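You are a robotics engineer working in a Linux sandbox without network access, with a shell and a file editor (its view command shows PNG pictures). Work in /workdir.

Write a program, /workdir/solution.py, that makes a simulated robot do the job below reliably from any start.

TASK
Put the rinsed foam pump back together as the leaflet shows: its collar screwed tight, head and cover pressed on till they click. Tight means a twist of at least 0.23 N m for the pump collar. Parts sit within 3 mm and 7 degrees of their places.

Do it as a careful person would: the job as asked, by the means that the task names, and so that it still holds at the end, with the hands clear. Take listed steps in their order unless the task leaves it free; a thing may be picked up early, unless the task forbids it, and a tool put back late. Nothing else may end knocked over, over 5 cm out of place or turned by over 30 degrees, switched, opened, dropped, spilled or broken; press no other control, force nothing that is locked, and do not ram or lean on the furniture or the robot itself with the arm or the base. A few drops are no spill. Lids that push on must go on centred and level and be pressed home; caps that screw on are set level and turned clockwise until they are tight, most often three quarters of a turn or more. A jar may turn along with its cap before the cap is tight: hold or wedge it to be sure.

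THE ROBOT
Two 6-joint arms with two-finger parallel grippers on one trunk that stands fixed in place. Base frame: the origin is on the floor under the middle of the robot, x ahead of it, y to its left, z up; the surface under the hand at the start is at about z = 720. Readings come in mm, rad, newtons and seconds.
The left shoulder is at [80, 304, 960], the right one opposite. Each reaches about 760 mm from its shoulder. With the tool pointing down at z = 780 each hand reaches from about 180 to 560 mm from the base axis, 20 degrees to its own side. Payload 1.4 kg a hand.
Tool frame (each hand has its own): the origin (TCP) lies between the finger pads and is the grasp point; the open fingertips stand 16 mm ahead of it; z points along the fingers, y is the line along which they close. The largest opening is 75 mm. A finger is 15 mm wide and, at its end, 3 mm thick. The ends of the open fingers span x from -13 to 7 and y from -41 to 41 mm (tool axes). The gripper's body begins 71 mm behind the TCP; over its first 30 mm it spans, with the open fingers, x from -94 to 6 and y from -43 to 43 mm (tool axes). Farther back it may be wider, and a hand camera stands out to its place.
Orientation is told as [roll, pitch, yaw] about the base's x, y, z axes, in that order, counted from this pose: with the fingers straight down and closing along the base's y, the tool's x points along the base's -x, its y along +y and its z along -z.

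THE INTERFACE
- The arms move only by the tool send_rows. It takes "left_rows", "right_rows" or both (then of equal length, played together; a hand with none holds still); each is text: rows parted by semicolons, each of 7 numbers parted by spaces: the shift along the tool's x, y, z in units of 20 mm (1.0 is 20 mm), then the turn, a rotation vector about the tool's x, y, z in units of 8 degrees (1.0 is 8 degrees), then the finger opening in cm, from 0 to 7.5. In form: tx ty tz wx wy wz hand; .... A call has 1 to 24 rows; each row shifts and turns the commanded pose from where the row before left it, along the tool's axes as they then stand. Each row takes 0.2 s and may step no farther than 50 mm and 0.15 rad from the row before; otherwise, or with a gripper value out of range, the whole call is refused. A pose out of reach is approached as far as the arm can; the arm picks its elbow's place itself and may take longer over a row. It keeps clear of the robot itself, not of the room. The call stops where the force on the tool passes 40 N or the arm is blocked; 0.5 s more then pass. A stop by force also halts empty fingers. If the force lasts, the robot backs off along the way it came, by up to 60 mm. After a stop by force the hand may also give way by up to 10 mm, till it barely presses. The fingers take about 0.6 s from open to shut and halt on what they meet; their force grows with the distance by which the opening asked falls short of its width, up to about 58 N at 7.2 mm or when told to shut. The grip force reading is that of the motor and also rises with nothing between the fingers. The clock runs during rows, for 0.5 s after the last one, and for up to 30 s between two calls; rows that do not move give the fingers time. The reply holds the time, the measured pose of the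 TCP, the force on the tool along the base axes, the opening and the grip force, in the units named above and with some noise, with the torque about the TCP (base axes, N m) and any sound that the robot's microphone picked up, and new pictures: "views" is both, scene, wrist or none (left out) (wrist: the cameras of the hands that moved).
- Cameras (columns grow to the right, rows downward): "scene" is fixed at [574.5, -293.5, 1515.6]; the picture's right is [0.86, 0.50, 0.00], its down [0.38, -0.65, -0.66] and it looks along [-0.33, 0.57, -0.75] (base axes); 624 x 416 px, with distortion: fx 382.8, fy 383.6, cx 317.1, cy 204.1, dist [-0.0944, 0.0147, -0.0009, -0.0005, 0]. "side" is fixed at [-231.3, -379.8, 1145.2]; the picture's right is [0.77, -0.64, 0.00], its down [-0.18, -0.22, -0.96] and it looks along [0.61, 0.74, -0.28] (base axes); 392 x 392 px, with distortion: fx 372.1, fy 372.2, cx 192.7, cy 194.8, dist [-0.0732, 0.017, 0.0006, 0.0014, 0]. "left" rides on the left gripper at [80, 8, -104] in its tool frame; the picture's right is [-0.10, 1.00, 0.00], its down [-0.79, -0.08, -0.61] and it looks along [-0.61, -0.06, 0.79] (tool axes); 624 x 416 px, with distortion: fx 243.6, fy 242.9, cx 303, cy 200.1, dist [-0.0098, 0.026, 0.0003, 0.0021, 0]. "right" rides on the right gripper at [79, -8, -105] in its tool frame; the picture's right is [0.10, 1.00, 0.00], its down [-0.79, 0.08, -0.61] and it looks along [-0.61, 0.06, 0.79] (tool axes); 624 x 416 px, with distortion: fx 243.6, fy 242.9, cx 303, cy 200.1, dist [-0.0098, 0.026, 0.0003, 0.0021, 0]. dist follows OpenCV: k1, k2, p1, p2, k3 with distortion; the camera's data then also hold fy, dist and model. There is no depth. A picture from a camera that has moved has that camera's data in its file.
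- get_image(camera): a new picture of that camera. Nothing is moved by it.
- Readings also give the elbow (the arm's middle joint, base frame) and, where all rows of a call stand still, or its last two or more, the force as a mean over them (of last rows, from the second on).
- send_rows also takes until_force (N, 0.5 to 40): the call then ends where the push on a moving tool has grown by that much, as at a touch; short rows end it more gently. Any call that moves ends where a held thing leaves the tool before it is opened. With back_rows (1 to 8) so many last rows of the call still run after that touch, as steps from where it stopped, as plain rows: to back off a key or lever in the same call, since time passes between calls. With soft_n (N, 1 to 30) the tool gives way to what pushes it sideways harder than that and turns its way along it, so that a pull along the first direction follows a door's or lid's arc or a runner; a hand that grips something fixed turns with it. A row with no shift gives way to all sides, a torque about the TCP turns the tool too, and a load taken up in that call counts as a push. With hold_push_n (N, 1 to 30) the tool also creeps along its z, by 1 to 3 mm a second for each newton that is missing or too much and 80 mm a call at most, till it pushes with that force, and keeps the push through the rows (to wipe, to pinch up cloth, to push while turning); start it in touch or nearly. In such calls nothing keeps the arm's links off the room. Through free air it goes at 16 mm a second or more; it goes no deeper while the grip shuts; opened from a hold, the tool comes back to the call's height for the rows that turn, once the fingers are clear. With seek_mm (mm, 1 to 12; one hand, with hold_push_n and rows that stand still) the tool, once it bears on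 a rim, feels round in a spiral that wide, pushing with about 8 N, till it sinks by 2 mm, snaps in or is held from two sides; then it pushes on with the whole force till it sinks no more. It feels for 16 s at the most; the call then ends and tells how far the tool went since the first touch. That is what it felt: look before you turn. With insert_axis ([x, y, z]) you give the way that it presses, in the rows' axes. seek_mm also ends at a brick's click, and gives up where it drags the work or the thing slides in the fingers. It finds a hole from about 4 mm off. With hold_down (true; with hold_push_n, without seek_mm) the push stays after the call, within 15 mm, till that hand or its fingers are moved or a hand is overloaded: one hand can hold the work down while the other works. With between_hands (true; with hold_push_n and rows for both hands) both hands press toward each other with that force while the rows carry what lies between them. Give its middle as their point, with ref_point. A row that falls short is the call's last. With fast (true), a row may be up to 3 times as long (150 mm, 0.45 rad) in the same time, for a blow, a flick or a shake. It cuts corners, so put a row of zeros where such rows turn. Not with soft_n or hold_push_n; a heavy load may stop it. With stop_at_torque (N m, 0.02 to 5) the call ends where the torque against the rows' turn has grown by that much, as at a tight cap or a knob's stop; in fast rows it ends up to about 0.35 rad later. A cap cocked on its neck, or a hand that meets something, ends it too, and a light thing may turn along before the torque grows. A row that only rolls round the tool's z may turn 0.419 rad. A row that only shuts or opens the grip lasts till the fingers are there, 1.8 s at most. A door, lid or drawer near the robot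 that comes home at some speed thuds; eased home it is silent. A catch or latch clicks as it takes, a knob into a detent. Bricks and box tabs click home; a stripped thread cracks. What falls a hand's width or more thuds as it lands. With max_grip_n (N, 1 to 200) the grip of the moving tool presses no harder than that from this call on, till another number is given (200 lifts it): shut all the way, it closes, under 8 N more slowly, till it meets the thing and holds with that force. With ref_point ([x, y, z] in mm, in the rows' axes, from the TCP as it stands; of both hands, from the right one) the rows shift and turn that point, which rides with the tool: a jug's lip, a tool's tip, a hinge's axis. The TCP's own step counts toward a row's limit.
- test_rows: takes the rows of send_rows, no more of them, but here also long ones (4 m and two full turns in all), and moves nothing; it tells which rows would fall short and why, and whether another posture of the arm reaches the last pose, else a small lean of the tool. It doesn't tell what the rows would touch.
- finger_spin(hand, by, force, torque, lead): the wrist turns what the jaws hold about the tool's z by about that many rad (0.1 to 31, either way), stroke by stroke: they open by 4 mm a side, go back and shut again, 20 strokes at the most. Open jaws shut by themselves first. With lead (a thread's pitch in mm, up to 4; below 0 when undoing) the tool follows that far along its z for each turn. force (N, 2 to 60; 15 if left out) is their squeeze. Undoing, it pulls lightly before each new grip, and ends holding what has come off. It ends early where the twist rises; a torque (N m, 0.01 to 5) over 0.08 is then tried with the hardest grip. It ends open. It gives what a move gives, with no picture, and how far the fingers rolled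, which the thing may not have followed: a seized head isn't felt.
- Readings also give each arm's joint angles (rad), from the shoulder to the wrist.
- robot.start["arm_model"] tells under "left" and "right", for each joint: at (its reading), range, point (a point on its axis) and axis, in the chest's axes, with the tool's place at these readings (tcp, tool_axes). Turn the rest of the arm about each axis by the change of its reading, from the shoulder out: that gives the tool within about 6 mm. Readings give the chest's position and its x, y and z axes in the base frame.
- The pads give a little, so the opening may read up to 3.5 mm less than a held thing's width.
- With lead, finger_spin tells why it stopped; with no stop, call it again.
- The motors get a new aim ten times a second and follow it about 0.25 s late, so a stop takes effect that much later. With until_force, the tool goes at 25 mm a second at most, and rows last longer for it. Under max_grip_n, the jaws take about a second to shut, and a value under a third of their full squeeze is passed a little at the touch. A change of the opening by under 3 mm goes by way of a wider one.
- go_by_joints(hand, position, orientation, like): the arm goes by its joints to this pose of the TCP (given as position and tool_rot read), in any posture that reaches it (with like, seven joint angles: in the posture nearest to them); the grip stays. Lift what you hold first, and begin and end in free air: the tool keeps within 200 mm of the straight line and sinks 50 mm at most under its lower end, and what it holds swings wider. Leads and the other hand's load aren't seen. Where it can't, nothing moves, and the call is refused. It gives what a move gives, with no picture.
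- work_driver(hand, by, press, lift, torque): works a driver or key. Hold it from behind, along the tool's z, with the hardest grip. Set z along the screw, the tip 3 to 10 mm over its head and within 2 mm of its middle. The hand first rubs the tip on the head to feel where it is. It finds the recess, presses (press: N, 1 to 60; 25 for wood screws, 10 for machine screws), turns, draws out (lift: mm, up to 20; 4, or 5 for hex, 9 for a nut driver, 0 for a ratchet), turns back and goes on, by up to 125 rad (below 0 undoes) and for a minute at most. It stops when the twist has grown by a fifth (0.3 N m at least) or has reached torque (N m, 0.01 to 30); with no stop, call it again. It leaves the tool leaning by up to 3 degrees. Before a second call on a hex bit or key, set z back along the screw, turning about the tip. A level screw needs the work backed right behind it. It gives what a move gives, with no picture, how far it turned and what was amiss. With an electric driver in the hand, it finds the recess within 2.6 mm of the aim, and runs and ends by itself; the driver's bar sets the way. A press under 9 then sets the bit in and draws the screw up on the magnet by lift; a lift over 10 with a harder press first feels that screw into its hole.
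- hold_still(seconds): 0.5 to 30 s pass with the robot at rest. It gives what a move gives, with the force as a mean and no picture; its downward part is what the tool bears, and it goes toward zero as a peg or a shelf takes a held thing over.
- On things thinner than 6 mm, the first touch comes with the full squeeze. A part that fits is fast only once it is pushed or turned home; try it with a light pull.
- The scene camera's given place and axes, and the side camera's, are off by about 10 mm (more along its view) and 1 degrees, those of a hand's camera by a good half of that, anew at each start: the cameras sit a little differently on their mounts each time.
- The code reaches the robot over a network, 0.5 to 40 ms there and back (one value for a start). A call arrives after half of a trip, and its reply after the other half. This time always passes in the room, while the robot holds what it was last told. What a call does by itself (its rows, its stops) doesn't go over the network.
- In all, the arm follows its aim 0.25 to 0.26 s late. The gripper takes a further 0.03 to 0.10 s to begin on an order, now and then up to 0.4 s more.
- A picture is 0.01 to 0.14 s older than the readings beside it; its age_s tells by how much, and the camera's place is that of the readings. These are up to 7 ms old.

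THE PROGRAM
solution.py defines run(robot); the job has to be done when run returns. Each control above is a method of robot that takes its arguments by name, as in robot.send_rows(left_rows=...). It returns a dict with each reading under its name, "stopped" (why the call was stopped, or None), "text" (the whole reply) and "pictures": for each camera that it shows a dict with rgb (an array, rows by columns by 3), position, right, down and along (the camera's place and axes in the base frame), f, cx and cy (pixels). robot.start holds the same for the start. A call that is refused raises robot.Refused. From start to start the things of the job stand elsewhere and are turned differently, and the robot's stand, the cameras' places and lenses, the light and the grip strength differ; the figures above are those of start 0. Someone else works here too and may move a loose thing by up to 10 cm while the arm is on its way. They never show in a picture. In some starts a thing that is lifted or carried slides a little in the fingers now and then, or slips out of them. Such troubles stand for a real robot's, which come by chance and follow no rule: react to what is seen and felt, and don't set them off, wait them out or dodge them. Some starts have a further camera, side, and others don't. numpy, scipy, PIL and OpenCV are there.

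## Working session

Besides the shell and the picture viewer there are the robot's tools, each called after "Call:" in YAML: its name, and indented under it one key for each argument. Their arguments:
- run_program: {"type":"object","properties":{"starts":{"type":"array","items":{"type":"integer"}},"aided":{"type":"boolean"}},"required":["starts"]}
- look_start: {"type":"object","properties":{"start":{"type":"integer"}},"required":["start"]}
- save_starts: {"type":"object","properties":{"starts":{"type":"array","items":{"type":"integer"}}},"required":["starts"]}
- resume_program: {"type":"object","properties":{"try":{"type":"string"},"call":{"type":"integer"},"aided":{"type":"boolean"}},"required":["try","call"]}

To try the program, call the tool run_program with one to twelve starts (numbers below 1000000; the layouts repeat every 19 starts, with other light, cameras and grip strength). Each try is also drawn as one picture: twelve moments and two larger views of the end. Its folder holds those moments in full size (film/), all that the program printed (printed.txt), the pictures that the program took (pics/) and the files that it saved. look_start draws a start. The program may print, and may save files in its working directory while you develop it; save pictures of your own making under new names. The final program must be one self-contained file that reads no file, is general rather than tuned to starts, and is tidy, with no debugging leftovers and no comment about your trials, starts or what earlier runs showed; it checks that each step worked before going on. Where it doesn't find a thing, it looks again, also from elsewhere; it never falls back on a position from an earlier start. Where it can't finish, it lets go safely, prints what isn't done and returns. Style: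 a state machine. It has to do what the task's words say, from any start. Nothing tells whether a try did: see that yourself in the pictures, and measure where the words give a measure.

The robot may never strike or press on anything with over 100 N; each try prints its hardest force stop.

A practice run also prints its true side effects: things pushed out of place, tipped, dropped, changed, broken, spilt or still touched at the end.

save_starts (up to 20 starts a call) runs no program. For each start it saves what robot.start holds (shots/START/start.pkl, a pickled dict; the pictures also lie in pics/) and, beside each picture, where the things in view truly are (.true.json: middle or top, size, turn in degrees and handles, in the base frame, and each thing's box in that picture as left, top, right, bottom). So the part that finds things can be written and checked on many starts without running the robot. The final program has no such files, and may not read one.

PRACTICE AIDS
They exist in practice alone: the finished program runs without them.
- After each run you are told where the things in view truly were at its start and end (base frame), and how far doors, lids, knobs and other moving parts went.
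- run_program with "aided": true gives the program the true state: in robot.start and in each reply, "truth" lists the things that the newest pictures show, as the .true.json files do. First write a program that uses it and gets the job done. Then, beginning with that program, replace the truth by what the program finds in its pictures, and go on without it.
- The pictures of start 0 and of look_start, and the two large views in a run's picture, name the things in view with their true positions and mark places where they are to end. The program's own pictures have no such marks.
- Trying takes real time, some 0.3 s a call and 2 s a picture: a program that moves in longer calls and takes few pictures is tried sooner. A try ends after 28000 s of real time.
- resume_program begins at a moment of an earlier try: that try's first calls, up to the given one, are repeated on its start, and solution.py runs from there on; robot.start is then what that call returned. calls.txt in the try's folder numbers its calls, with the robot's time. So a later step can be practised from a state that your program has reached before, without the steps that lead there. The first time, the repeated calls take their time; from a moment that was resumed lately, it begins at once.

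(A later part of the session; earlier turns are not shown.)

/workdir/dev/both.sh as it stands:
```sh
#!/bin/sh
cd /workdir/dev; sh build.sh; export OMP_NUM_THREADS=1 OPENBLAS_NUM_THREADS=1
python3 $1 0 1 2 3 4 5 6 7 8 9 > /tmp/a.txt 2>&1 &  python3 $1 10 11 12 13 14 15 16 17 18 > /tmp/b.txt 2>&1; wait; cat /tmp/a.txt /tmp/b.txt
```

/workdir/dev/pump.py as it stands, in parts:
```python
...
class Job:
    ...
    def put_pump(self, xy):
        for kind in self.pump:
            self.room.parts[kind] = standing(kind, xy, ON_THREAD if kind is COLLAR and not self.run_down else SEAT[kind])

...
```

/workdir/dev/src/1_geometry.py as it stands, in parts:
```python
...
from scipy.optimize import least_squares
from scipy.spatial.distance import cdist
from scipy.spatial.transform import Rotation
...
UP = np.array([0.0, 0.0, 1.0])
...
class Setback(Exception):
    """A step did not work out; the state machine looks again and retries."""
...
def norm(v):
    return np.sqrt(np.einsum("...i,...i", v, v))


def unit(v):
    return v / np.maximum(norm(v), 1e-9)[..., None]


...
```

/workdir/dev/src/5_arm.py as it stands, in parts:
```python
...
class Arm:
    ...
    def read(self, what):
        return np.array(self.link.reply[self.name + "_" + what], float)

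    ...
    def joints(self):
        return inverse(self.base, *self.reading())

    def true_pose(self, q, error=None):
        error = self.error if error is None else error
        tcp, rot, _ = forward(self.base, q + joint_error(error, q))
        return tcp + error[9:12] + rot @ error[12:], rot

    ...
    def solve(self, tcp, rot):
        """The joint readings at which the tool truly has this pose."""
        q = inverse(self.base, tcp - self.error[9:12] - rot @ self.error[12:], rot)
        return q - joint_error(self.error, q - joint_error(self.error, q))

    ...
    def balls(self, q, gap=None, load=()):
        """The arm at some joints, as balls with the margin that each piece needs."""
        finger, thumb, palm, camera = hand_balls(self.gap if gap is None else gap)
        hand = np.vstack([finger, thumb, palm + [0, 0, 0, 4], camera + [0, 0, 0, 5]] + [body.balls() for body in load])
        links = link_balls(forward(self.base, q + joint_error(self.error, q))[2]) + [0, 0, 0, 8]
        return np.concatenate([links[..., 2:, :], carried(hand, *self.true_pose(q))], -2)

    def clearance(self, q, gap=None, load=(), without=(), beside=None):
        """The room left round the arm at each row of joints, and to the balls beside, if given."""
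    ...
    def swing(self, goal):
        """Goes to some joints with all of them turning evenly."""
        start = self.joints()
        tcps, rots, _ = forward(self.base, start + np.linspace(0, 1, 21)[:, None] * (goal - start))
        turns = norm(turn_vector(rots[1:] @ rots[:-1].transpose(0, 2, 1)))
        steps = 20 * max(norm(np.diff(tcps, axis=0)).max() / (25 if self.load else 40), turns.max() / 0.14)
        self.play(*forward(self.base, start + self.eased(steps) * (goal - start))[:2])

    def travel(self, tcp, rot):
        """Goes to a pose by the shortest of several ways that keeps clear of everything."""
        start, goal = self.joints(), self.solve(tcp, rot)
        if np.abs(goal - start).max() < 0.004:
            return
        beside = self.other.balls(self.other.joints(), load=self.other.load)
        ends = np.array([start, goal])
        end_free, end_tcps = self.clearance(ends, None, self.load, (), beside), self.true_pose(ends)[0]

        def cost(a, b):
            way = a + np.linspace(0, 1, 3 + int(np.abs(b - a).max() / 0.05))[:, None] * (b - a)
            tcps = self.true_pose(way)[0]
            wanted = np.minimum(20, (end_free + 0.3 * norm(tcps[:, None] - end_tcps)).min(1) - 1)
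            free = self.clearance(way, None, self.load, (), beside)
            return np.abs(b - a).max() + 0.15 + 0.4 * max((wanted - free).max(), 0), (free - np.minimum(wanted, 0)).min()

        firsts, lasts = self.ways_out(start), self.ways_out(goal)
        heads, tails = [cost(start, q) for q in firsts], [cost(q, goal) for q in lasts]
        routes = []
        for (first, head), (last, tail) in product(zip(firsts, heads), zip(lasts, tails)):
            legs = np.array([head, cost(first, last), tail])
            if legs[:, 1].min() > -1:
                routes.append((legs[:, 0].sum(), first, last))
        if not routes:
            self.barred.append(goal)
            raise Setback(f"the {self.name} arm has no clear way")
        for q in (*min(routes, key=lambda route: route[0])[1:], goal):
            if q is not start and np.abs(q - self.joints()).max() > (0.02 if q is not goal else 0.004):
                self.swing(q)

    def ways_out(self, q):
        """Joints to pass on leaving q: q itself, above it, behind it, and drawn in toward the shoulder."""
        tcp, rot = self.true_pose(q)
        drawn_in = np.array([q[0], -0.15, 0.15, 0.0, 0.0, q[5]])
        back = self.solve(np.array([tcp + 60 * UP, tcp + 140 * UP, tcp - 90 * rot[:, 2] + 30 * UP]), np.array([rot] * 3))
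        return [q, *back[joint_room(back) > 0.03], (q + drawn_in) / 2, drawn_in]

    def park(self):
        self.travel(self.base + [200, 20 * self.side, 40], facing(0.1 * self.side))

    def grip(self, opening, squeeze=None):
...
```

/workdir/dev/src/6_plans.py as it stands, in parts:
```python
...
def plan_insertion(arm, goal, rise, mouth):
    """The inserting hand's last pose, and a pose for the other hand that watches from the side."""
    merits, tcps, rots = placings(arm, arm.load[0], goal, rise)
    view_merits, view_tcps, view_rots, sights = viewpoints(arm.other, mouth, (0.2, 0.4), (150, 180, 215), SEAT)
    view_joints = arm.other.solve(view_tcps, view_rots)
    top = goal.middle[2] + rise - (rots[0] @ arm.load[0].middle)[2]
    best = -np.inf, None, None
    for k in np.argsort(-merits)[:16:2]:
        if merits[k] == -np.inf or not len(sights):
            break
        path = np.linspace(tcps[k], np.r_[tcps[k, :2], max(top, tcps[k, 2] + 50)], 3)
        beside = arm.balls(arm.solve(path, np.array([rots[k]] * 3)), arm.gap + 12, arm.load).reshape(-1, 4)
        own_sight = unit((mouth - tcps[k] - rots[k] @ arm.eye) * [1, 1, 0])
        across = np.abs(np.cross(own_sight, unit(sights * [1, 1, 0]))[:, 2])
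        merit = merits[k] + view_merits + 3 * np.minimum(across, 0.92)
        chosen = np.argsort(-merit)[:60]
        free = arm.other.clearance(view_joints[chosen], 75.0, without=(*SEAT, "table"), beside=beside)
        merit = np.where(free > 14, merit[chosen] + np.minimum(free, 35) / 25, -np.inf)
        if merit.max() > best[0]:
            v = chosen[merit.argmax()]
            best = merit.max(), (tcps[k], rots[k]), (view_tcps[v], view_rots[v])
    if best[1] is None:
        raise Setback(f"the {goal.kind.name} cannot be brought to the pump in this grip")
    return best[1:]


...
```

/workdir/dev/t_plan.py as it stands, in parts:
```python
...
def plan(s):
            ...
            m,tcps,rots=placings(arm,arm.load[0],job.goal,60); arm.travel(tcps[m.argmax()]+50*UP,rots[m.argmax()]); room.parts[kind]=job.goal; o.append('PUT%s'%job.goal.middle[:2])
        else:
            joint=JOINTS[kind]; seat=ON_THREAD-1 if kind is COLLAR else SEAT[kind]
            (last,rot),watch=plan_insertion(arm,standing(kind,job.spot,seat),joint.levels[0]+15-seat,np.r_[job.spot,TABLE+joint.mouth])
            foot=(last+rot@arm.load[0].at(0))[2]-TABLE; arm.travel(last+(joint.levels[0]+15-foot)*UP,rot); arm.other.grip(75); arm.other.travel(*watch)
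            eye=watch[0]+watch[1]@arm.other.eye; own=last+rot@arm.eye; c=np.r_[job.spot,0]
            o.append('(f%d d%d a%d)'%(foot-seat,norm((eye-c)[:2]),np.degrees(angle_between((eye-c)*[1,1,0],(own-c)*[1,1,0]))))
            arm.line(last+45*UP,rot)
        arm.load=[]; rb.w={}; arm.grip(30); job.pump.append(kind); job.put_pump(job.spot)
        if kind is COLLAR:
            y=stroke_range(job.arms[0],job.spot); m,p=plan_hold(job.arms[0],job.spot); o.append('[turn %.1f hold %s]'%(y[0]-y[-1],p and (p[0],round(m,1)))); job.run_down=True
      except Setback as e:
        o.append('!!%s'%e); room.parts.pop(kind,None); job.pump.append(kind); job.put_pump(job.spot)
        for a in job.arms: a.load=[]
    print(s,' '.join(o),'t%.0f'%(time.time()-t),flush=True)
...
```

```bash
cd /workdir; head -c 29000 dev/src/7_job.py
```

```text
# ---------------------------------------------------------------- the job

# Survey poses: x, y, z, heading, lean and roll.
SURVEY = {
    "right": [(280, 20, 940, 0.2, 0, 0), (330, 30, 950, 0.9, 0.15, 0.3), (380, 130, 990, 1.1, 0.8, 0),
              (350, -50, 940, 1.9, 0, 0), (420, -50, 940, 0.4, 0.2, 0), (300, -120, 950, 0.7, 0.3, -0.3),
              (260, -100, 940, 0.1, -0.2, 0)],
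    "left": [(290, 340, 950, 0, 0, 0), (400, 330, 930, 0.3, 0.1, 0), (420, 200, 930, -0.3, 0.15, 0),
             (330, 200, 930, 0.9, 0, 0), (240, 300, 930, -0.1, -0.25, 0.3), (350, 200, 930, -1.7, 0, 0),
             (400, 130, 980, -0.5, 0.6, 0), (340, 40, 950, -0.9, 0.2, -0.3), (260, 120, 930, -0.2, -0.2, 0)]}
WORK_SPOT = np.array([325.0, 140.0])


@dataclass
class Joint:
    """How a part goes onto the pump. Heights are over the table."""
    receiver: Kind   # what it has to be centred on
    mouth: float     # where it meets that
    levels: tuple    # heights of its foot at which it is centred by sight
    inside: float    # the height of its foot once it has gone in
    snaps: bool = False


JOINTS = {BARREL: Joint(BOTTLE, 118, (132, 48), 32), SPRING: Joint(BARREL, 126, (138,), 106),
          PIN: Joint(BARREL, 126, (136,), 97), PISTON: Joint(BARREL, 126, (140, 129), 104),
          COLLAR: Joint(PISTON, 140, (158, 131), 113.5), MESH: Joint(PISTON, 147.7, (160, 151), 142),
          HEAD: Joint(MESH, 158, (170, 161), 146, True), COVER: Joint(COLLAR, 130, (178, 134), 126, True)}
ON_THREAD = 112.0
TIGHT = 0.45
MOST_SETBACKS = 40


class Job:
    """The state machine: each state is a method that returns the next one."""

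    def __init__(self, robot):
        self.link = Link(robot)
        self.room = Room(np.array(robot.start["chest position"], float))
        self.arms = [Arm(self.link, self.room, name) for name in ("left", "right")]
        self.arms[0].other, self.arms[1].other = self.arms[::-1]
        self.start_views = [View(robot.start["pictures"][arm.name], arm) for arm in self.arms]
        self.pump, self.last_seen = [], {}
        self.surveyed = self.run_down = self.tight = False
        self.hand = self.goal = self.nozzle = None
        self.setbacks = self.misses = 0

    def run(self):
        state = self.survey
        while state:
            try:
                state = state()
            except Setback as setback:
                print(f"setback: {setback}")
                self.setbacks += 1
                state = self.recover if self.setbacks < MOST_SETBACKS else self.give_up

    @property
    def kind(self):
        """The part whose turn it is."""
        return next((kind for kind in SEAT if kind not in self.pump), None)

    @property
    def spot(self):
        return self.room.parts[BOTTLE].middle[:2]

    def put_pump(self, xy):
        for kind in self.pump:
            self.room.parts[kind] = standing(kind, xy, ON_THREAD if kind is COLLAR and not self.run_down else SEAT[kind])

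    # ------------------------------------------------------------ finding things

    def survey(self):
        """Looks over the table, calibrates the arms by what they saw, and maps the room."""
        views = list(self.start_views)
        for arm in self.arms:
            arm.grip(0)
        for arm in self.arms[::-1]:
            arm.other.park()
            for *place, heading, lean, roll in SURVEY[arm.name]:
                arm.travel(np.array(place) + 8 * self.setbacks * UP, facing(heading + 0.1 * self.setbacks, lean, roll))
                views += self.link.look(arm)
        bearings = agreeing([bearing(view, body) for view in views for body in coloured_parts(view)], 45)
        if len({kind for _, kind, _, _ in bearings} | {PIN}) < 3 or all(b[1] is not PIN for b in bearings):
            raise Setback("too few parts were seen")
        room = self.room
        room.parts = {kind: as_laid_out(kind, xy) for kind, xy in adjust(self.arms, bearings).items()}
        for view in views:
            view.place(np.zeros(3))
        room.blocks.update(holder=find_holder(views, room.parts[PIN]), leaflet=find_leaflet(views), wall=find_wall(views),
                           housings=find_housings(views, min(body.middle[1] for body in room.parts.values())))
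        for kind in (BOTTLE, BARREL, COLLAR, PISTON, MESH, HEAD, COVER, SPRING):
            if kind not in room.parts and (body := search(views, room, kind, WORK_AREA)):
                room.parts[kind] = body
        self.survey_views, self.surveyed = views, True
        return self.choose

    def look_at(self, target, earlier=(), rises=(0.7, 1.0), distances=(190, 240), without=()):
        """A picture of a place, from another side than the earlier ones."""
        options = []
        for arm in (arm for arm in self.arms if not arm.load):
            merits, tcps, rots, sights = viewpoints(arm, target, rises, distances, without)
            for view in earlier:
                if view.shows(target) and norm(target - view.eye) < 330:
                    merits = merits - 3 * np.maximum(sights @ unit(target - view.eye) - 0.5, 0)
            if len(merits):
                options.append((merits.max() - 0.3 * (arm is not self.hand), arm, tcps[merits.argmax()], rots[merits.argmax()]))
        if not options:
            return []
        _, arm, tcp, rot = max(options, key=lambda option: option[0])
        self.make_way(arm)
        arm.travel(tcp, rot)
        return self.link.look(arm)

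    def make_way(self, arm):
        self.hand = arm
        arm.other.park()

    def study(self, body):
        """Looks at a part closely from two sides and finds it anew in those pictures."""
        views = []
        for _ in range(2):
            views += self.look_at(np.r_[body.middle[:2], max(body.middle[2], TABLE + 12)], views, without=(body.kind,))
        return search(views, self.room, body.kind, around(body.middle, 40 + body.kind.height / 2)), views

    def hunt(self, kind):
        """Looks for a part where it is likeliest and has been looked for least, till it is found."""
        (x0, y0), (x1, y1) = WORK_AREA
        places = grid(np.arange(x0 + 10, x1, 20), np.arange(y0 + 10, y1, 20), [TABLE + 14])
        places = places[self.room.distance(places, ("table",)) > 3]
        near = self.last_seen.get(kind)
        hope = np.ones(len(places)) if near is None else 0.03 + np.exp(-(norm(places[:, :2] - near[:2]) / 110) ** 2)
        views, counted = [], self.survey_views if near is None else []
        for _ in range(16):
            for view in counted:
                seen = view.shows(places) & (norm(places - view.eye) < 380) & self.room.in_sight(view.eye, places)
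                hope[seen] *= 0.3
            target = places[((cdist(places, places) < 50) @ hope * hope).argmax()]
            counted = self.look_at(target, views)
            views += counted
            hope[norm(places - target) < 30] *= 0.5
            body = search(views, self.room, kind, around(target, 170)) if counted else None
            if body:
                body, counted = self.study(body)
                views += counted
                if body:
                    self.room.parts[kind] = body
                    return body
        self.setbacks += MOST_SETBACKS // 4
        raise Setback(f"the {kind.name} is nowhere to be seen")

    def lose(self, kind, why):
        self.last_seen[kind] = self.room.parts.pop(kind).middle
        raise Setback(f"the {kind.name} {why}")

    def pump_shift(self, view, shifts):
        """The shift at which the pump fits a picture best, and how well."""
        bodies = [self.room.parts[kind] for kind in self.pump if kind not in (SPRING, PIN)][-3:]
        merit = sum(match([view], lambda _: view.edges_of(body), body.kind.tint, body.kind.contrast, shifts)
                    for body in bodies) / len(bodies)
        return shifts[merit.argmax()], merit.max()

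    def compare(self, arm, extra, spread):
        """The pump's visible parts and one more body, measured by both cameras, as this arm finds them."""
        own, side = self.link.look(arm, arm.other)
        shift, score = self.pump_shift(own, grid(span(12, 1), span(12, 1), [0]))
        self.put_pump(self.spot + shift[:2])
        shift, side_score = self.pump_shift(side, grid(span(16, 1), span(16, 1), [0]) @ side.axes.T)
        if max(score, side_score) < 0.2:
            self.lose(BOTTLE, "is not where it was")
        side.place(-shift)
        side.mask()
        reach = 3 * np.array(spread[:3])
        extra = best_shift([own, side], extra, grid(*(span(r, max(1, r / 5)) for r in reach)))
        bodies = [self.room.parts[kind] for kind in self.pump if kind not in (SPRING, PIN, extra.kind)] + [extra]
        bodies = fit([own, side], bodies, [(2, 2, 0.5, 0.003)] * (len(bodies) - 1) + [spread], [own, side], (3, 2, 1.5, 1.5))
        bodies = {body.kind: body.moved(-own.shift) for body in bodies}
        self.put_pump(np.mean([bodies[kind].middle[:2] for kind in self.pump if kind in bodies], 0))
        return bodies, own.shift[2]

    # ------------------------------------------------------------ fetching a part

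    def choose(self):
        """Decides on the next step of the leaflet."""
        if self.pump and BOTTLE not in self.room.parts:
            return self.find_pump
        if COLLAR in self.pump and not self.tight:
            return self.tighten if self.run_down else self.screw
        kind = self.kind
        if kind is None:
            return self.finish
        body = self.room.parts.get(kind) or self.hunt(kind)
        if kind is BOTTLE and body.upright and self.stands_well(body):
            self.pump = [BOTTLE]
            return self.choose
        if not body.upright and not self.study_is_fresh(body):
            self.room.parts[kind], _ = self.study(body)
            if self.room.parts[kind] is None:
                self.room.parts[kind] = body
                self.lose(kind, "is not where it seemed to be")
        return self.fetch

    def study_is_fresh(self, body):
        return False

    def stands_well(self, bottle):
        merit = spot_merit(self.room, BOTTLE, WORK_SPOT, bottle.middle[None, :2])[0]
        return (merit > min(free_spots(self.room, BOTTLE, WORK_SPOT, 1)[0][0] - 0.8, 0.5)
                and len(stroke_range(self.arms[0], bottle.middle[:2])) > 35
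                and plan_hold(self.arms[0], bottle.middle[:2])[1] is not None)

    def find_pump(self):
        for kind in self.pump:
            self.room.parts.pop(kind, None)
        bottle = self.hunt(BOTTLE)
        self.put_pump(bottle.middle[:2])
        return self.choose

    def fetch(self):
        """Picks the next part in a grip that leads to its seat or, failing that, to a better place."""
        kind, room = self.kind, self.room
        body = room.parts[kind]
        bodies = [body] + [replace(body, axis=-body.axis)] * (kind is SPRING and not body.upright)
        grip = None
        if kind is not BOTTLE:
            seat = standing(kind, self.spot, SEAT[kind])
            grip, self.goal = best_grip(self.arms, bodies, [(0, seat)], JOINTS[kind].levels[0] + 15 - SEAT[kind], self.nozzle)
        direct = grip is not None
        if not direct:
            spots = free_spots(room, kind, WORK_SPOT)
            grip, self.goal = best_grip(self.arms, bodies, [(merit, standing(kind, xy)) for merit, xy in spots], 60)
        if grip is None:
            self.lose(kind, "cannot be gripped where it seems to be")
        self.pick(grip)
        return self.insert if direct else self.put_down

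    def pick(self, grip):
        arm, body, rot, kind = grip.arm, grip.body, grip.rot, grip.body.kind
        self.make_way(arm)
        arm.grip(opening_for(kind))
        arm.travel(pinch_point(body, rot) - APPROACH * rot[:, 2], rot)
        for back, reach in ((14, 16), (0, 7)):
            view, = self.link.look(arm)
            seen = refine([view], best_shift([view], body, grid(span(reach, 1), span(reach, 1), [0])))
            if seen.score < 0.3:
                self.lose(kind, "is not where it was")
            self.room.parts[kind] = seen
            if kind is HEAD and seen.upright and back:
                self.nozzle = find_nozzle(view, seen)
                if abs(self.nozzle @ rot[:, 1]) > 0.7:
                    raise Setback("the head's nozzle would be between the fingers")
            if norm(seen.middle - grip.body.middle) > 14:
                raise Setback(f"the {kind.name} has moved")
            body, rot = seen, swing_onto(body.axis, seen.axis) @ rot
            tcp = pinch_point(body, rot) - back * rot[:, 2]
            if not arm.line(tcp, rot, step=8, until_force=12):
                raise Setback(f"a finger met something at the {kind.name}")
            arm.settle(tcp, rot, 0.7)
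        out = way_out(self.room, body)
        arm.grip(0, kind.squeeze)
        if not -4 < arm.gap - kind.width < 5:
            arm.grip(opening_for(kind))
            self.lose(kind, "is not between the fingers")
        arm.take([self.room.parts.pop(kind) and body])
        arm.load = [centred(arm.load[0])]
        if out.any():
            arm.line(arm.pose()[0] + out, rot, step=6)
        arm.line(arm.pose()[0] + 50 * UP, rot, step=12)

    def release(self, arm, rise=45):
        """Opens the fingers and lifts them clear."""
        arm.load = []
        arm.grip(arm.gap + (7 if arm.gap < 14 else 14))
        tcp, rot = arm.pose()
        arm.line(tcp + 14 * UP, rot, step=5)
        arm.line(tcp + rise * UP, rot)

    def put_down(self):
        """Sets the held part on the table."""
        arm, goal = self.hand, self.goal
        merits, tcps, rots = placings(arm, arm.load[0], goal, 60)
        if merits.max() == -np.inf:
            raise Setback(f"the {goal.kind.name} cannot be set down there")
        tcp, rot = tcps[merits.argmax()], rots[merits.argmax()]
        arm.travel(tcp + 50 * UP, rot)
        arm.line(tcp + 12 * UP, rot, step=10)
        self.lower(arm, tcp - 12 * UP, rot, 3.5, step=3)
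        self.room.parts[goal.kind] = replace(goal, middle=np.r_[arm.held()[0].middle[:2], goal.middle[2]])
        self.release(arm)
        view, = self.link.look(arm)
        seen = refine([view], best_shift([view], self.room.parts[goal.kind], grid(span(8, 1), span(8, 1), [0])))
        if seen.score < 0.3:
            self.lose(goal.kind, "did not stay as it was put")
        self.room.parts[goal.kind] = seen
        if goal.kind is BOTTLE and goal.upright:
            self.pump = self.pump or [BOTTLE]
        return self.choose

    # ------------------------------------------------------------ putting it together

    def lower(self, arm, tcp, rot, push, step=2.0):
        """Goes straight down to tcp in small steps, till the push on the tool has grown by push newtons."""
        rest = arm.read("ft_force")[2]
        for _ in range(int((arm.pose()[0] - tcp)[2] / step * 1.3) + 8):
            left = (arm.pose()[0] - tcp)[2]
            if left < 0.5 or arm.read("ft_force")[2] > max(rest, 0) + push:
                break
            arm.line(tcp + UP * max(left - step, 0), rot, step=3)

    def centre(self, arm, joint, level):
        """Holds the part upright over the pump with its foot at level; gives the TCP and axes that do so."""
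        kind = arm.load[0].kind
        for _ in range(5):
            bodies, lift = self.compare(arm, arm.held()[0], (2, 2, 2, 0.03))
            held, receiver = bodies[kind], bodies[joint.receiver]
            if held.score < 0.3:
                raise Setback(f"the {kind.name} is not seen in the fingers")
            arm.take([held])
            height = np.clip(joint.mouth - level, 0, kind.height)
            aim = np.r_[receiver.middle[:2], TABLE - lift + level + height]
            rot = swing_onto(held.axis, UP) @ arm.pose()[1]
            tcp = aim - rot @ arm.load[0].at(height)
            miss, tilt = aim - held.at(height), angle_between(held.axis, UP)
            trace(kind, level, miss, tilt, bodies, lift)
            if norm(miss[:2]) < 0.35 and abs(miss[2]) < 1.5 and tilt < 0.025:
                break
            arm.line(tcp, rot, step=5)
            arm.settle(tcp, rot, 0.3)
            if level == joint.levels[0] and len(joint.levels) > 1 and norm(miss) < 4 and tilt < 0.05:
                break
        return tcp, rot

    def insert(self):
        """Centres the held part on the pump and lowers it in."""
        arm = self.hand
        kind, joint = self.kind, JOINTS[self.kind]
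        seat = ON_THREAD - 1 if kind is COLLAR else SEAT[kind]
        rise = joint.levels[0] + 15 - seat
        (last, rot), watch = plan_insertion(arm, standing(kind, self.spot, seat), rise, np.r_[self.spot, TABLE + joint.mouth])
        foot = (last + rot @ arm.load[0].at(0))[2] - TABLE
        arm.travel(last + (joint.levels[0] + 15 - foot) * UP, rot)
        arm.other.grip(75)
        arm.other.travel(*watch)
        tcp, height = arm.pose()[0], joint.levels[0] + 15
        for level in joint.levels:
            tcp = tcp - (height - level) * UP
            arm.line(tcp, rot, step=5, until_force=10)
            arm.settle(tcp, rot)
            (tcp, rot), height = self.centre(arm, joint, level), level
        for _ in range(4):
            self.lower(arm, tcp - (height - max(foot, joint.inside - 1 if joint.snaps else 0)) * UP, rot, 6)
            reached = height - (tcp - arm.pose()[0])[2]
            print(kind.name, "reached", round(reached, 1), "of", round(foot, 1), arm.read("ft_force"))
            if reached < max(joint.inside, foot + 2):
                break
            arm.settle(tcp, rot)
            tcp, rot = self.centre(arm, joint, height)
        else:
            raise Setback(f"the {kind.name} does not go in")
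        self.link.snaps = 0
        if joint.snaps:
            self.lower(arm, tcp - (height - seat + 14) * UP, rot, 15, step=1.5)
            print("snaps", self.link.snaps, arm.read("ft_force"))
            arm.line(arm.pose()[0] + 4 * UP, rot, step=3)
        self.room.parts[kind] = standing(kind, self.spot, seat)
        self.release(arm)
        return self.check

    def check(self):
        """Sees whether the part just let go sits as it should."""
        kind, arm = self.kind, self.hand
        if kind in (SPRING, PIN):
            view, = self.look_at(np.r_[self.spot, TABLE + JOINTS[kind].mouth], (), (1.45, 1.55), (130, 160, 190), SEAT)
        else:
            expected = self.room.parts.pop(kind)
            bodies, lift = self.compare(arm, expected, (1.5, 1.5, 4, 0.05))
            body = self.room.parts[kind] = bodies[kind]
            high = body.at(0)[2] + lift - expected.at(0)[2]
            print(kind.name, "check: high %.1f tilt %.1f score %.2f" % (high, np.degrees(angle_between(body.axis, UP)), body.score))
        self.pump.append(kind)
        self.put_pump(self.spot)
        return self.choose

    def grip_collar(self, arm, yaw, squeeze):
        """Takes the pump's collar from straight above."""
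        tcp, rot = collar_poses(self.spot, yaw)
        arm.grip(72)
        arm.travel(tcp + 40 * UP, rot)
        view, = self.link.look(arm)
        shift, score = self.pump_shift(view, grid(span(15, 1), span(15, 1), [0]))
        if score < 0.2:
            self.lose(BOTTLE, "is not where it was")
        collar, = fit([view], [self.room.parts[COLLAR].moved(shift)], [(3, 3, 2, 0.002)], reaches=(3, 2, 1.5))
        self.put_pump(collar.middle)
        tcp, rot = collar_poses(self.spot, yaw)
        if not arm.line(tcp, rot, step=8, until_force=12):
            raise Setback("a finger met the pump")
        arm.settle(tcp, rot)
        arm.grip(0, squeeze)
        if abs(arm.gap - COLLAR.width) > 4:
            raise Setback("the collar is not between the fingers")

    def spin(self, arm, yaws, push):
        """Turns the gripped collar through the yaws while pressing the pump on the table."""
        xy = self.spot
        for part in np.array_split(yaws[2::2], max(1, len(yaws) // 14)):
            tcps, rots = collar_poses(xy, part)
            tcps = np.c_[np.linspace(arm.pose()[0][:2], xy, len(part) + 1)[1:], np.full(len(part), arm.pose()[0][2])]
            arm.play(*forward(arm.base, arm.solve(tcps, rots))[:2], hold_push_n=push)
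        self.put_pump(arm.pose()[0])
        self.release(arm, 40)

    def collar_height(self, arm):
        """How far the collar's foot is over its seat."""
        target = np.r_[self.spot, TABLE + 125]
        merits, tcps, rots, _ = viewpoints(arm.other, target, (0.2, 0.4), (170, 215), SEAT)
        merits[arm.other.clearance(arm.other.solve(tcps, rots), 75.0, beside=arm.balls(arm.joints())) < 15] = -np.inf
        arm.other.grip(75)
        arm.other.travel(tcps[merits.argmax()], rots[merits.argmax()])
        bodies, lift = self.compare(arm, self.room.parts[COLLAR], (1.5, 1.5, 3, 0.02))
        print("collar", {k.name: (round(b.at(0)[2] + lift - TABLE - SEAT[k], 1), round(b.score, 2)) for k, b in bodies.items()})
        return bodies[COLLAR].at(0)[2] + lift - TABLE - SEAT[COLLAR]

    def screw(self):
        """Runs the collar down its thread while the bottle stands on the table."""
        arm = self.arms[0]
        self.make_way(arm)
        turned = 0.0
        while turned < 11:
            yaws = stroke_range(arm, self.spot)
            if len(yaws) < 10:
                raise Setback("there is no room to turn the collar")
            self.grip_collar(arm, yaws[0], 35)
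            self.spin(arm, yaws, 8)
            turned += yaws[0] - yaws[-1]
        self.run_down = True
        self.put_pump(self.spot)
        self.collar_height(arm)
        return self.choose

    def tighten(self):
        """Lifts the pump by its collar, holds the bottle with the other hand, and twists."""
        arm = self.arms[0]
        holder = arm.other
        self.make_way(arm)
        _, plan = plan_hold(arm, self.spot)
        if plan is None:
            raise Setback("there is no room to hold the bottle")
        lift, yaw, hold_rot = plan
        self.grip_collar(arm, yaw, 58)
        xy, (down, rot) = self.spot, arm.pose()
        hold = np.r_[xy, TABLE + lift + HOLD_HEIGHT] - 4 * hold_rot[:, 2]
        holder.grip(75)
        arm.take([self.room.parts.pop(kind) for kind in (COLLAR, BOTTLE, BARREL, SPRING, PIN, PISTON)])
        arm.line(down + lift * UP, rot, step=12)
        holder.travel(hold - (HOLD_APPROACH - 4) * hold_rot[:, 2], hold_rot)
        view, = self.link.look(holder)
        collar = best_shift([view], arm.held()[0], grid(span(14, 1), span(14, 1), [0]) @ view.axes.T)
        print("hold shift", collar.middle - arm.held()[0].middle, collar.score)
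        hold += collar.middle - arm.held()[0].middle
        if not holder.line(hold, hold_rot, step=8, until_force=12):
            raise Setback("a finger met the bottle")
        holder.settle(hold, hold_rot)
        holder.grip(0, 50)
        if abs(holder.gap - 2 * BOTTLE.radius) > 4:
            raise Setback("the bottle is not between the fingers")
        tcp, start = arm.pose()
        rest = arm.read("ft_torque")[2] - holder.read("ft_torque")[2]
        for angle in np.arange(0.03, HOLD_TURN, 0.03):
            arm.link.send(**{arm.name + "_rows": arm.row(np.zeros(3), arm.reading()[1].T @ arm.reading()[1] @ start.T @ (-0.03 * UP))})
            twist = (arm.read("ft_torque")[2] - holder.read("ft_torque")[2] - rest) / 2
            print("twist %.2f" % twist, arm.read("ft_torque"), holder.read("ft_torque"))
            if twist > TIGHT:
                self.tight = True
                break
        arm.link.send(**{arm.name + "_rows": arm.row(np.zeros(3), start.T @ (0.1 * UP))})
        holder.grip(75)
        holder.line(hold - HOLD_APPROACH * hold_rot[:, 2], hold_rot, step=10)
        rot = swing_onto(arm.held()[0].axis, UP) @ arm.pose()[1]
        arm.line(down + 10 * UP, rot, step=10)
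        self.lower(arm, down - 12 * UP, rot, 3.5, step=3)
        self.put_pump(arm.pose()[0])
        self.release(arm)
        return self.choose

    # ------------------------------------------------------------ the end, and mishaps

    def recover(self):
        for arm in self.arms:
            if arm.load and not arm.holds():
                self.last_seen[arm.load[0].kind] = arm.held()[0].middle
                arm.load = []
            if not arm.load and arm.clearance(arm.joints()[None])[0] < 15:
                tcp, rot = arm.pose()
                arm.grip(arm.gap + 14)
                arm.line(tcp - 45 * rot[:, 2], rot, step=8)
        if not self.surveyed:
            return self.survey
        if self.hand and self.hand.load:
            return self.put_down if self.kind is BOTTLE else self.insert
        return self.choose

    def finish(self):
        for arm in self.arms:
            arm.park()
        print("The pump is assembled.")

    def give_up(self):
        print("Not done:", ", ".join(kind.name for kind in SEAT if kind not in self.pump))


def centred(body):
    """A part in tool axes once the fingers have closed on it: it lies in their middle plane."""
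    pinch = body.at(body.kind.pinch) * [1, 0, 1]
    axis = unit(body.axis * [1, 0, 1])
    return Body(body.kind, pinch - axis * (body.kind.pinch - body.kind.height / 2), axis)


def find_nozzle(view, head):
    ways = about(2, circle(36))[:, :, 0]
    dark = sum(sample(view.channel(HEAD.tint, 0.7), view.project(head.at(h) + 18 * ways)) for h in (24, 27))
    return ways[np.argmax(dark + np.roll(dark, 1) + np.roll(dark, -1))]


def trace(kind, level, miss, tilt, bodies, lift):
    print(" ", kind.name, level, "miss", miss.round(2), "tilt %.1f lift %.1f" % (np.degrees(tilt), lift),
          " ".join("%s %.2f" % (k.name[:3], b.score) for k, b in bodies.items()))


def run(robot):
    Job(robot).run()
```

```bash
cd /workdir; cat dev/logrobot.py dev/cache.py dev/mont.py dev/truth.py; cat solution.py | head -60; ls runs | tail -30; cat dev/t_scene.py
```

```text
import re
STD=re.compile(r'^(time_s|left_|right_|chest|stops so far|left joints|right joints)')
class Log:
    def __init__(s,robot): s.robot=robot; s.start=robot.start; s.Refused=robot.Refused; s.n=0
    def __getattr__(s,k):
        f=getattr(s.robot,k)
        def g(**kw):
            r=f(**kw); s.n+=1
            for l in r['text'].split('\n'):
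                if l.strip() and not STD.match(l) and '.png' not in l and l!='taken': print('   [%d %s] %s'%(s.n,k,l[:200]))
            return r
        return g
import sys,pickle,os; sys.path.insert(0,'/workdir/dev')
import pump; from pump import *; from truth import things
from t_survey import calibrated,load
def survey(s):
    """views in the true gauge (rigid 2D alignment returned too)"""
    f=f'/workdir/dev/surveys/cal{s}.pk'
    if not os.path.exists(f):
        arms,views,P=calibrated(s); pickle.dump(([a.error for a in arms],{k.name:p for k,p in P.items()}),open(f,'wb'))
    E,P=pickle.load(open(f,'rb'))
    arms,views=load(s,E)
    T=things(s); A=np.array([T[k][0]['centre'][:2] for k in P]); B=np.array(list(P.values()))
    a,b=A-A.mean(0),B-B.mean(0); ang=np.arctan2((a[:,0]*b[:,1]-a[:,1]*b[:,0]).sum(),(a*b).sum())
    def to(p): return about(2,ang)@(np.array(p)-np.r_[A.mean(0),0])+np.r_[B.mean(0),0]
    for l in T.values():
        for t in l: t['c']=to(t['centre']); t['y']=np.radians(t['yaw'])+ang
    return arms,views,P,T
import pickle,cv2,numpy as np,sys
def mont(ims,out,cols=3,s=1,labels=None):
    ims=[np.ascontiguousarray(i) for i in ims]
    ims=[cv2.resize(i,None,fx=s,fy=s,interpolation=cv2.INTER_CUBIC) for i in ims]
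    H=max(i.shape[0] for i in ims);W=max(i.shape[1] for i in ims)
    ims=[cv2.copyMakeBorder(i,0,H-i.shape[0],0,W-i.shape[1],cv2.BORDER_CONSTANT) for i in ims]
    if labels:
        for i,l in zip(ims,labels): cv2.putText(i,str(l),(4,16),0,0.5,(0,255,255),1)
    while len(ims)%cols: ims.append(np.zeros_like(ims[0]))
    cv2.imwrite(out,np.vstack([np.hstack(ims[j:j+cols]) for j in range(0,len(ims),cols)]))
def load(f): return pickle.load(open(f,'rb'))
import json,glob,pickle,numpy as np
def things(s):
    out={}
    ts=[t for f in glob.glob(f'/workdir/shots/{s}/pics/*.true.json') for t in json.load(open(f))['things']]
    for r in pickle.load(open(f'/workdir/dev/surveys/{s}.pkl','rb')): ts+=r.get('truth',[])
    for t in ts:
        l=out.setdefault(t['name'].split()[-1],[])
        if not any(np.linalg.norm(np.subtract(t['centre'],u['centre']))<4 for u in l): l.append(t)
    return out
import sys; sys.path.insert(0,'/workdir/dev')
from phys import *
from logrobot import Log
def run(robot):
    robot=Log(robot); x=X(robot); L,R=x.L,x.R; L.g=7
    x.pic('tmp'); W=x.c('bottle'); x.say('start','collar','bottle')
    R.g=7.5; R.swing([300,-150,930],facing(1.2,0.8))
    Rt=facing(0.8); L.line([W[0],W[1],900],L.pose()[1]); L.line([W[0],W[1],900],Rt); L.settle([W[0],W[1],900],Rt); L.line([W[0],W[1],846],Rt,8); L.settle([W[0],W[1],846],Rt)
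    L.grip(0,max_grip_n=40); L.line([W[0],W[1],926],Rt); W=np.array([320,100.]); L.line([*W,926],Rt); L.settle([*W,926],Rt); x.pic('tmp'); x.say('lifted','collar','bottle')
    B=x.c('bottle'); Rh=facing(1.2,1.35); ph=np.r_[B[:2],B[2]-59+45]-Rh[:,2]*3
    R.swing(ph-Rh[:,2]*90,Rh); R.settle(ph-Rh[:,2]*90,Rh); x.pic('hold_a'); R.line(ph,Rh,10); R.settle(ph,Rh); x.pic('hold_b'); R.grip(0,max_grip_n=45); L.grip(0,max_grip_n=58); x.pic('hold_c'); x.say('held','collar','bottle'); print(R.read('finger_gap'))
    for k in range(24):
        x.sh['r']=r=robot.send_rows(left_rows='0 0 0 0 0 0.4 0;0 0 0 0 0 0 0;0 0 0 0 0 0 0'); x.pic('tmp',False)
        print(k,'yaw %.1f'%np.degrees(L.read('tool_rot')[2]),'%.1f'%np.degrees(R.read('tool_rot')[2]),'ML',L.read('ft_torque'),'MR',R.read('ft_torque'),'F',L.read('ft_force'),[x.T[n]['yaw'] for n in ('collar','bottle')],x.T['collar']['centre'],x.T['bottle']['centre'])
        if abs(L.read('ft_torque')[2])>0.7: break
    print(r['text'])
    x.sh['r']=robot.send_rows(left_rows='0 0 0 0 0 -1 0;0 0 0 0 0 0 0'); x.say('back','collar','bottle')
    R.grip(75); R.line(ph-Rh[:,2]*90,Rh); x.pic('tmp'); x.say('free','collar','bottle')
    L.line([*W,846],Rt if 0 else L.pose()[1],8); L.grip(70); L.line([*W,930]); x.pic('end'); x.say('end','collar','bottle')
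007_start7
007_start8
007_start9
008_start10
008_start11
008_start12
008_start13
008_start14
008_start15
008_start16
008_start17
008_start18
009_start13
010_start13
011_start13
012_start13
013_start13
014_start13
015_start13
016_start13
017_start13
018_start13
019_start13
020_start13
021_start13
022_start13
023_start13
024_start13
025_start13
026_start13
from cache import *; import time
np.set_printoptions(suppress=True,linewidth=220,precision=1)
def mapped(s,say=False):
    arms,views,P,T=survey(s); room=arms[0].room; o=''; t=time.time()
    for k in (PIN,PISTON,COLLAR,MESH): room.parts[k]=as_laid_out(k,P[k.name])
    room.blocks['holder']=find_holder(views,room.parts[PIN]); room.blocks['leaflet']=find_leaflet(views); room.blocks['housings']=find_housings(views,min(b.middle[1] for b in room.parts.values())); room.blocks['wall']=find_wall(views)
    m,A,h=room.blocks['holder'][0]; o+='hol %.0f'%norm((m-T['holder'][0]['c'])[:2])
    m,A,h=room.blocks['leaflet'][0]; o+=' lea %s'%((m-A[:,0]*148.5+A[:,2]*73)-T['leaflet'][0]['c']+[96,0,0])[:2].round()
    m,A,h=room.blocks['housings'][0]; hy=max(t['c'][1] for t in T['housing']); o+=' hou %.0f'%(m[1]+h[1]-hy-29)
    m,A,h=room.blocks['wall'][0]; o+=' wall %.0f t%.0f'%(m[1]-h[1]-hy,time.time()-t)
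    for kind in (BOTTLE,BARREL,HEAD,COVER,SPRING):
        t=time.time(); b=search(views,room,kind,WORK_AREA); tr=T[kind.name][0]
        if b: room.parts[kind]=b
        o+=' | %s %s t%.0f'%(kind.name[:3],'%.2f e%.1f a%.0f'%(b.score,norm(b.middle-tr['c']),np.degrees(np.arccos(min(1,b.axis[2])))-tr['tilt']) if b else 'NONE',time.time()-t)
    if say: print(s,o,flush=True)
    pickle.dump((room.blocks,{k.name:(b.middle,b.axis,b.floor) for k,b in room.parts.items()}),open(f'/workdir/dev/surveys/map{s}.pk','wb'))
    return arms,views,T
if __name__=='__main__':
  for s in map(int,sys.argv[1:]): mapped(s,True)
```

View /workdir/start0/pics/000_scene.png

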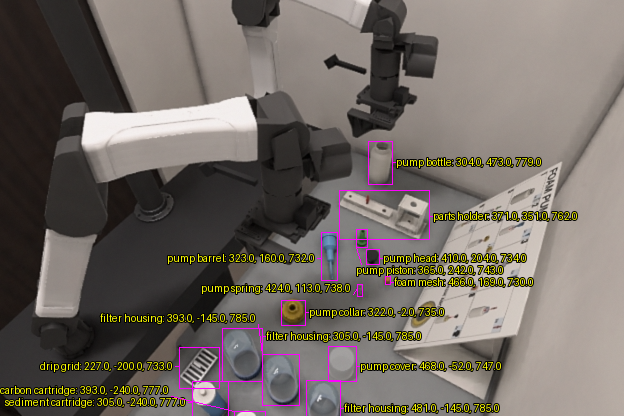

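```bash
cd /workdir/dev; cp -r src src_v1; python3 - <<'E'
import re
p='src/5_arm.py'; s=open(p).read()
a=s.index('    def travel(self, tcp, rot):'); b=s.index('    def park(self):')
s=s[:a]+'''    def travel(self, tcp, rot):
        """Goes to a pose by a way that keeps clear of everything."""
        goal = self.solve(tcp, rot)
        if np.abs(goal - self.joints()).max() > 0.004:
            for q in self.route(self.joints(), goal):
                self.swing(q)

    def route(self, start, goal):
        """Joints to pass from start to goal: the cheapest way through a web whose legs are checked as needed."""
        beside = self.other.balls(self.other.joints(), load=self.other.load)
        ends = np.array([start, goal])
        end_free, end_tcps = self.clearance(ends, None, self.load, (), beside), self.true_pose(ends)[0]
        near = np.vstack([self.ways_out(q) for q in ends])
        spread = np.random.default_rng(0).normal(0, 0.35, (8,) + near.shape)
        nodes = np.vstack([near, (near + spread).reshape(-1, 6)])
        nodes = np.vstack([ends, nodes[self.clearance(nodes, None, self.load, (), beside) > 2]])
        costs, checked = cdist(nodes, nodes, "chebyshev") + 0.15, set()
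        while len(checked) < 900:
            before = dijkstra(costs, indices=1, return_predecessors=True)[1]
            path = [0]
            while path[-1] != 1 and path[-1] >= 0:
                path.append(before[path[-1]])
            if path[-1] < 0:
                break
            legs = [leg for leg in zip(path, path[1:]) if frozenset(leg) not in checked]
            if not legs:
                return nodes[path[1:]]
            for a, b in legs:
                way = np.linspace(nodes[a], nodes[b], 3 + int(costs[a, b] / 0.05))
                wanted = np.minimum(20, (end_free + 0.3 * norm(self.true_pose(way)[0][:, None] - end_tcps)).min(1) - 1)
                free = self.clearance(way, None, self.load, (), beside)
                blocked = (free - np.minimum(wanted, 0.5 * wanted)).min() < -1 or free[1:-1].min() < -50
                costs[a, b] = costs[b, a] = np.inf if blocked else costs[a, b] + 0.3 * max((wanted - free).max(), 0)
                checked.add(frozenset((a, b)))
        self.barred.append(goal)
        raise Setback(f"the {self.name} arm has no clear way")

    def ways_out(self, q):
        """Joints to pass on leaving q: above it, behind it, and drawn in toward the shoulder."""
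        tcp, rot = self.true_pose(q)
        drawn_in = np.array([q[0], -0.15, 0.15, 0.0, 0.0, q[5]])
        back = tcp + np.array([30 * UP, 70 * UP, 140 * UP, -50 * rot[:, 2], -90 * rot[:, 2] + 30 * UP,
                               90 * unit((self.base - tcp) * [1, 1, 0]) + 30 * UP])
        return np.vstack([self.solve(back, np.array([rot] * len(back))), (q + drawn_in) / 2, drawn_in])

'''+s[b:]
open(p,'w').write(s)
p='src/1_geometry.py'; s=open(p).read()
s=s.replace("from scipy.spatial.distance","from scipy.sparse.csgraph import dijkstra\nfrom scipy.spatial.distance")
open(p,'w').write(s)
p='src/6_plans.py'; s=open(p).read()
s=s.replace("mouth, (0.2, 0.4), (150, 180, 215), SEAT)","mouth, (0.2, 0.4, 0.6), (150, 180, 215, 260), SEAT)")
s=s.replace("np.argsort(-merits)[:16:2]","np.argsort(-merits)[:24:2]")
s=s.replace("chosen = np.argsort(-merit)[:60]","chosen = np.argsort(-merit)[:400]")
open(p,'w').write(s)
E
sed -i 's/^    for kind in SEAT:\n      try/X/' t_plan.py; python3 - <<'E'
p='/workdir/dev/t_plan.py'; s=open(p).read()
s=s.replace("job.pump.append(kind); job.put_pump(job.spot)\n        for a","job.pump.append(kind)\n        if BOTTLE not in room.parts: break\n        job.put_pump(job.spot)\n        for a")
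open(p,'w').write(s)
E
time sh both.sh t_plan.py
```

```text
0 bot:l-0.15/1.6 PUT[300.  90.] bar:l-1.05/1.7 (f0 d214 a108) spr:l0.00/2.0 (f39 d198 a75) pin:l0.00/2.0 (f19 d198 a75) pis:l0.00/2.0 (f0 d198 a75) col:l0.00/2.0 (f0 d198 a80) [turn 4.2 hold None] mes:l0.15/2.0 (f0 d210 a79) hea:l0.15/2.0 (f0 d210 a89) cov:l0.60/1.8 (f0 d239 a93) t33
1 stay[348. 245.] bar:l-1.20/0.9 (f0 d210 a63) spr:l0.00/2.0 (f39 d210 a80) pin:l0.00/2.0 (f19 d210 a80) pis:l0.00/1.7 (f0 d210 a80) col:l0.00/2.0 (f0 d210 a80) [turn 4.3 hold (120, np.float64(3.8))] mes:l0.00/2.0 (f0 d210 a75) hea:l0.00/2.0 (f0 d210 a70) cov:l0.00/2.0 (f0 d210 a70) t32
2 stay[385. 214.] bar:l-1.05/1.8 (f0 d210 a115) spr:l0.00/1.9 (f39 d210 a90) pin:l0.00/2.0 (f19 d210 a90) pis:l0.00/2.0 (f0 d210 a90) col:l0.00/2.0 (f0 d210 a90) [turn 4.2 hold (150, np.float64(3.4))] mes:l0.00/1.9 (f0 d210 a90) hea:l0.00/2.0 (f0 d210 a90) cov:l0.15/2.0 (f0 d210 a69) t39
3 bot:l0.00/1.8 PUT[280. 130.] bar:l1.20/1.5 (f0 d214 a121) spr:l0.00/1.8 (f39 d239 a77) pin:l0.00/2.0 (f19 d239 a77) pis:l0.00/1.4 (f0 d239 a77) col:l0.00/2.0 (f0 d239 a77) [turn 4.2 hold (60, np.float64(3.2))] mes:l0.00/2.0 (f0 d210 a77) hea:l0.00/2.0 (f0 d210 a72) cov:l0.00/1.8 (f0 d239 a72) t49
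4 bot:l0.00/2.0 PUT[280. 160.] !!the barrel cannot be gripped where it seems to be spr:l0.00/2.0 (f39 d210 a65) pin:l0.00/2.0 (f19 d210 a65) pis:l0.00/2.0 (f0 d210 a65) col:l-0.45/1.7 (f0 d210 a77) [turn 4.3 hold None] mes:l0.00/1.7 (f0 d210 a70) hea:l0.00/1.7 (f0 d210 a70) cov:l0.00/1.8 (f0 d210 a75) t51
5 stay[256. 228.] bar:l1.20/2.0 (f0 d214 a106) spr:l0.00/2.0 (f39 d239 a85) pin:l0.00/2.0 (f19 d239 a85) pis:l0.00/2.0 (f0 d239 a85) col:l0.60/1.6 (f0 d239 a116) [turn 4.3 hold (90, np.float64(4.1))] mes:l0.00/2.0 (f0 d210 a80) hea:l0.00/2.0 (f0 d210 a80) cov:l0.00/2.0 (f0 d210 a85) t42
6 bot:l0.00/1.8 PUT[390. 170.] !!the barrel cannot be gripped where it seems to be spr:l0.00/1.9 (f39 d210 a72) pin:l0.15/2.0 (f19 d210 a86) pis:l0.30/2.0 (f0 d210 a80) col:l-0.15/2.0 (f0 d210 a74) [turn 4.1 hold (60, np.float64(4.0))] mes:l0.00/1.8 (f0 d210 a72) hea:l0.15/2.0 (f0 d210 a76) cov:l0.15/1.8 (f0 d210 a101) t45
7 stay[258. 106.] bar:l-1.20/1.6 (f0 d210 a118) spr:l0.00/1.8 (f39 d239 a103) pin:l0.00/2.0 (f19 d239 a88) pis:l0.00/2.0 (f0 d239 a78) col:l0.00/2.0 (f0 d239 a83) [turn 4.3 hold (150, np.float64(2.6))] mes:l-0.15/2.0 (f0 d210 a68) hea:l0.00/2.0 (f0 d210 a78) cov:l-0.30/2.0 (f0 d239 a66) t41
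8 bot:l0.15/1.8 PUT[410. 130.] !!the barrel cannot be gripped where it seems to be spr:l0.00/1.8 (f39 d210 a75) pin:l0.00/2.0 (f19 d210 a80) pis:l0.00/1.9 (f0 d210 a80) col:l0.00/2.0 (f0 d210 a80) [turn 4.1 hold (60, np.float64(4.1))] mes:l0.00/1.8 (f0 d210 a80) hea:l0.00/2.0 (f0 d210 a105) cov:l0.00/1.9 (f0 d210 a80) t29
9 bot:l0.00/2.0 PUT[290.  80.] !!the barrel cannot be gripped where it seems to be spr:l0.00/1.9 (f39 d239 a83) pin:l0.00/2.0 (f19 d239 a83) pis:l0.00/1.9 (f0 d239 a83) col:l0.00/1.9 (f0 d239 a83) [turn 4.2 hold (90, np.float64(3.3))] mes:l0.15/2.0 (f0 d210 a111) hea:l0.15/2.0 (f0 d210 a71) cov:l0.15/2.0 (f0 d239 a91) t28
10 bot:r0.60/1.5 PUT[280.  10.] bar:l-1.20/1.2 (f0 d214 a115) !!the spring cannot be gripped where it seems to be pin:l0.00/2.0 (f19 d239 a79) pis:l0.00/2.0 (f0 d239 a79) col:l0.00/1.9 (f0 d239 a79) [turn 4.2 hold None] mes:l0.00/2.0 (f0 d254 a74) hea:l0.45/2.0 (f0 d239 a87) cov:l0.15/2.0 (f0 d239 a83) t29
11 bot:l0.00/1.9 PUT[420. 120.] bar:l1.40/1.5 (f0 d210 a104) spr:l-0.45/1.8 (f41 d210 a74) pin:l0.00/2.0 (f19 d210 a77) pis:l0.00/2.0 (f0 d210 a77) col:l0.00/1.8 (f0 d210 a87) [turn 4.1 hold (60, np.float64(3.8))] mes:l0.00/2.0 (f0 d210 a82) hea:l0.00/2.0 (f0 d210 a82) cov:l0.15/1.9 (f0 d210 a66) t41
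12 bot:l0.60/1.9 PUT[280. 160.] !!the barrel cannot be gripped where it seems to be spr:l0.00/2.0 (f39 d210 a107) pin:l0.00/2.0 (f19 d210 a87) pis:l0.00/1.6 (f0 d210 a87) col:l0.00/2.0 (f0 d210 a92) [turn 4.3 hold (120, np.float64(3.7))] mes:l0.00/1.7 (f0 d210 a72) hea:l-0.15/2.0 (f0 d210 a73) cov:l0.15/2.0 (f0 d210 a77) t38
13 stay[231. 226.] bar:l-0.90/1.9 (f0 d214 a122) spr:l0.00/1.9 (f39 d210 a71) pin:l0.00/2.0 (f19 d210 a71) pis:l0.00/2.0 (f0 d210 a71) col:l0.00/2.0 (f0 d210 a71) [turn 4.1 hold (90, np.float64(3.8))] mes:l0.00/2.0 (f0 d210 a71) hea:l0.00/1.6 (f0 d210 a71) cov:l0.00/2.0 (f0 d239 a81) t45
14 bot:l0.00/2.0 PUT[320. 160.] bar:l-1.05/1.7 (f0 d214 a115) !!the spring cannot be gripped where it seems to be pin:l0.00/2.0 (f19 d210 a67) pis:l0.00/1.8 (f0 d210 a67) col:l0.00/2.0 (f0 d210 a77) [turn 4.2 hold None] mes:l0.00/2.0 (f0 d210 a72) hea:l0.00/2.0 (f0 d210 a72) cov:l0.15/2.0 (f0 d239 a77) t49
15 bot:l0.00/1.6 PUT[330. 220.] bar:l1.20/1.9 (f0 d210 a84) spr:l0.00/2.0 (f39 d210 a82) pin:l0.00/2.0 (f19 d210 a77) pis:l0.00/2.0 (f0 d210 a77) col:l0.00/2.0 (f0 d210 a82) [turn 4.2 hold None] mes:l-0.45/1.7 (f0 d210 a64) hea:l0.15/2.0 (f0 d239 a85) cov:l-0.30/1.9 (f0 d239 a56) t42
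16 bot:l0.00/2.0 PUT[340. 120.] !!the barrel cannot be gripped where it seems to be spr:l0.00/2.0 (f39 d210 a75) pin:l0.00/2.0 (f19 d210 a105) pis:l0.00/1.7 (f0 d210 a105) col:l0.00/2.0 (f0 d210 a95) [turn 4.1 hold (90, np.float64(3.7))] mes:l0.00/2.0 (f0 d210 a105) hea:l0.00/1.7 (f0 d210 a80) cov:l-0.30/1.6 (f0 d210 a74) t42
17 stay[287. 216.] bar:l-1.05/2.0 (f0 d214 a101) spr:l0.00/1.9 (f39 d210 a81) pin:l0.00/2.0 (f19 d210 a81) pis:l-0.15/1.6 (f0 d210 a83) col:l0.00/1.9 (f0 d210 a96) [turn 4.3 hold (90, np.float64(3.9))] mes:l0.00/2.0 (f0 d210 a81) hea:l0.00/2.0 (f0 d210 a76) cov:l0.00/2.0 (f0 d210 a76) t42
18 stay[317. 222.] bar:l1.20/1.4 (f0 d210 a92) spr:l0.00/2.0 (f39 d210 a94) pin:l0.00/2.0 (f19 d210 a94) pis:l0.00/2.0 (f0 d210 a94) col:l-0.45/1.7 (f0 d210 a64) [turn 4.2 hold (150, np.float64(2.9))] mes:l0.00/2.0 (f0 d210 a109) hea:l0.00/1.7 (f0 d210 a104) cov:l0.00/2.0 (f0 d210 a74) t32
real	6m38.541s
user	10m20.136s
sys	1m45.369s
```

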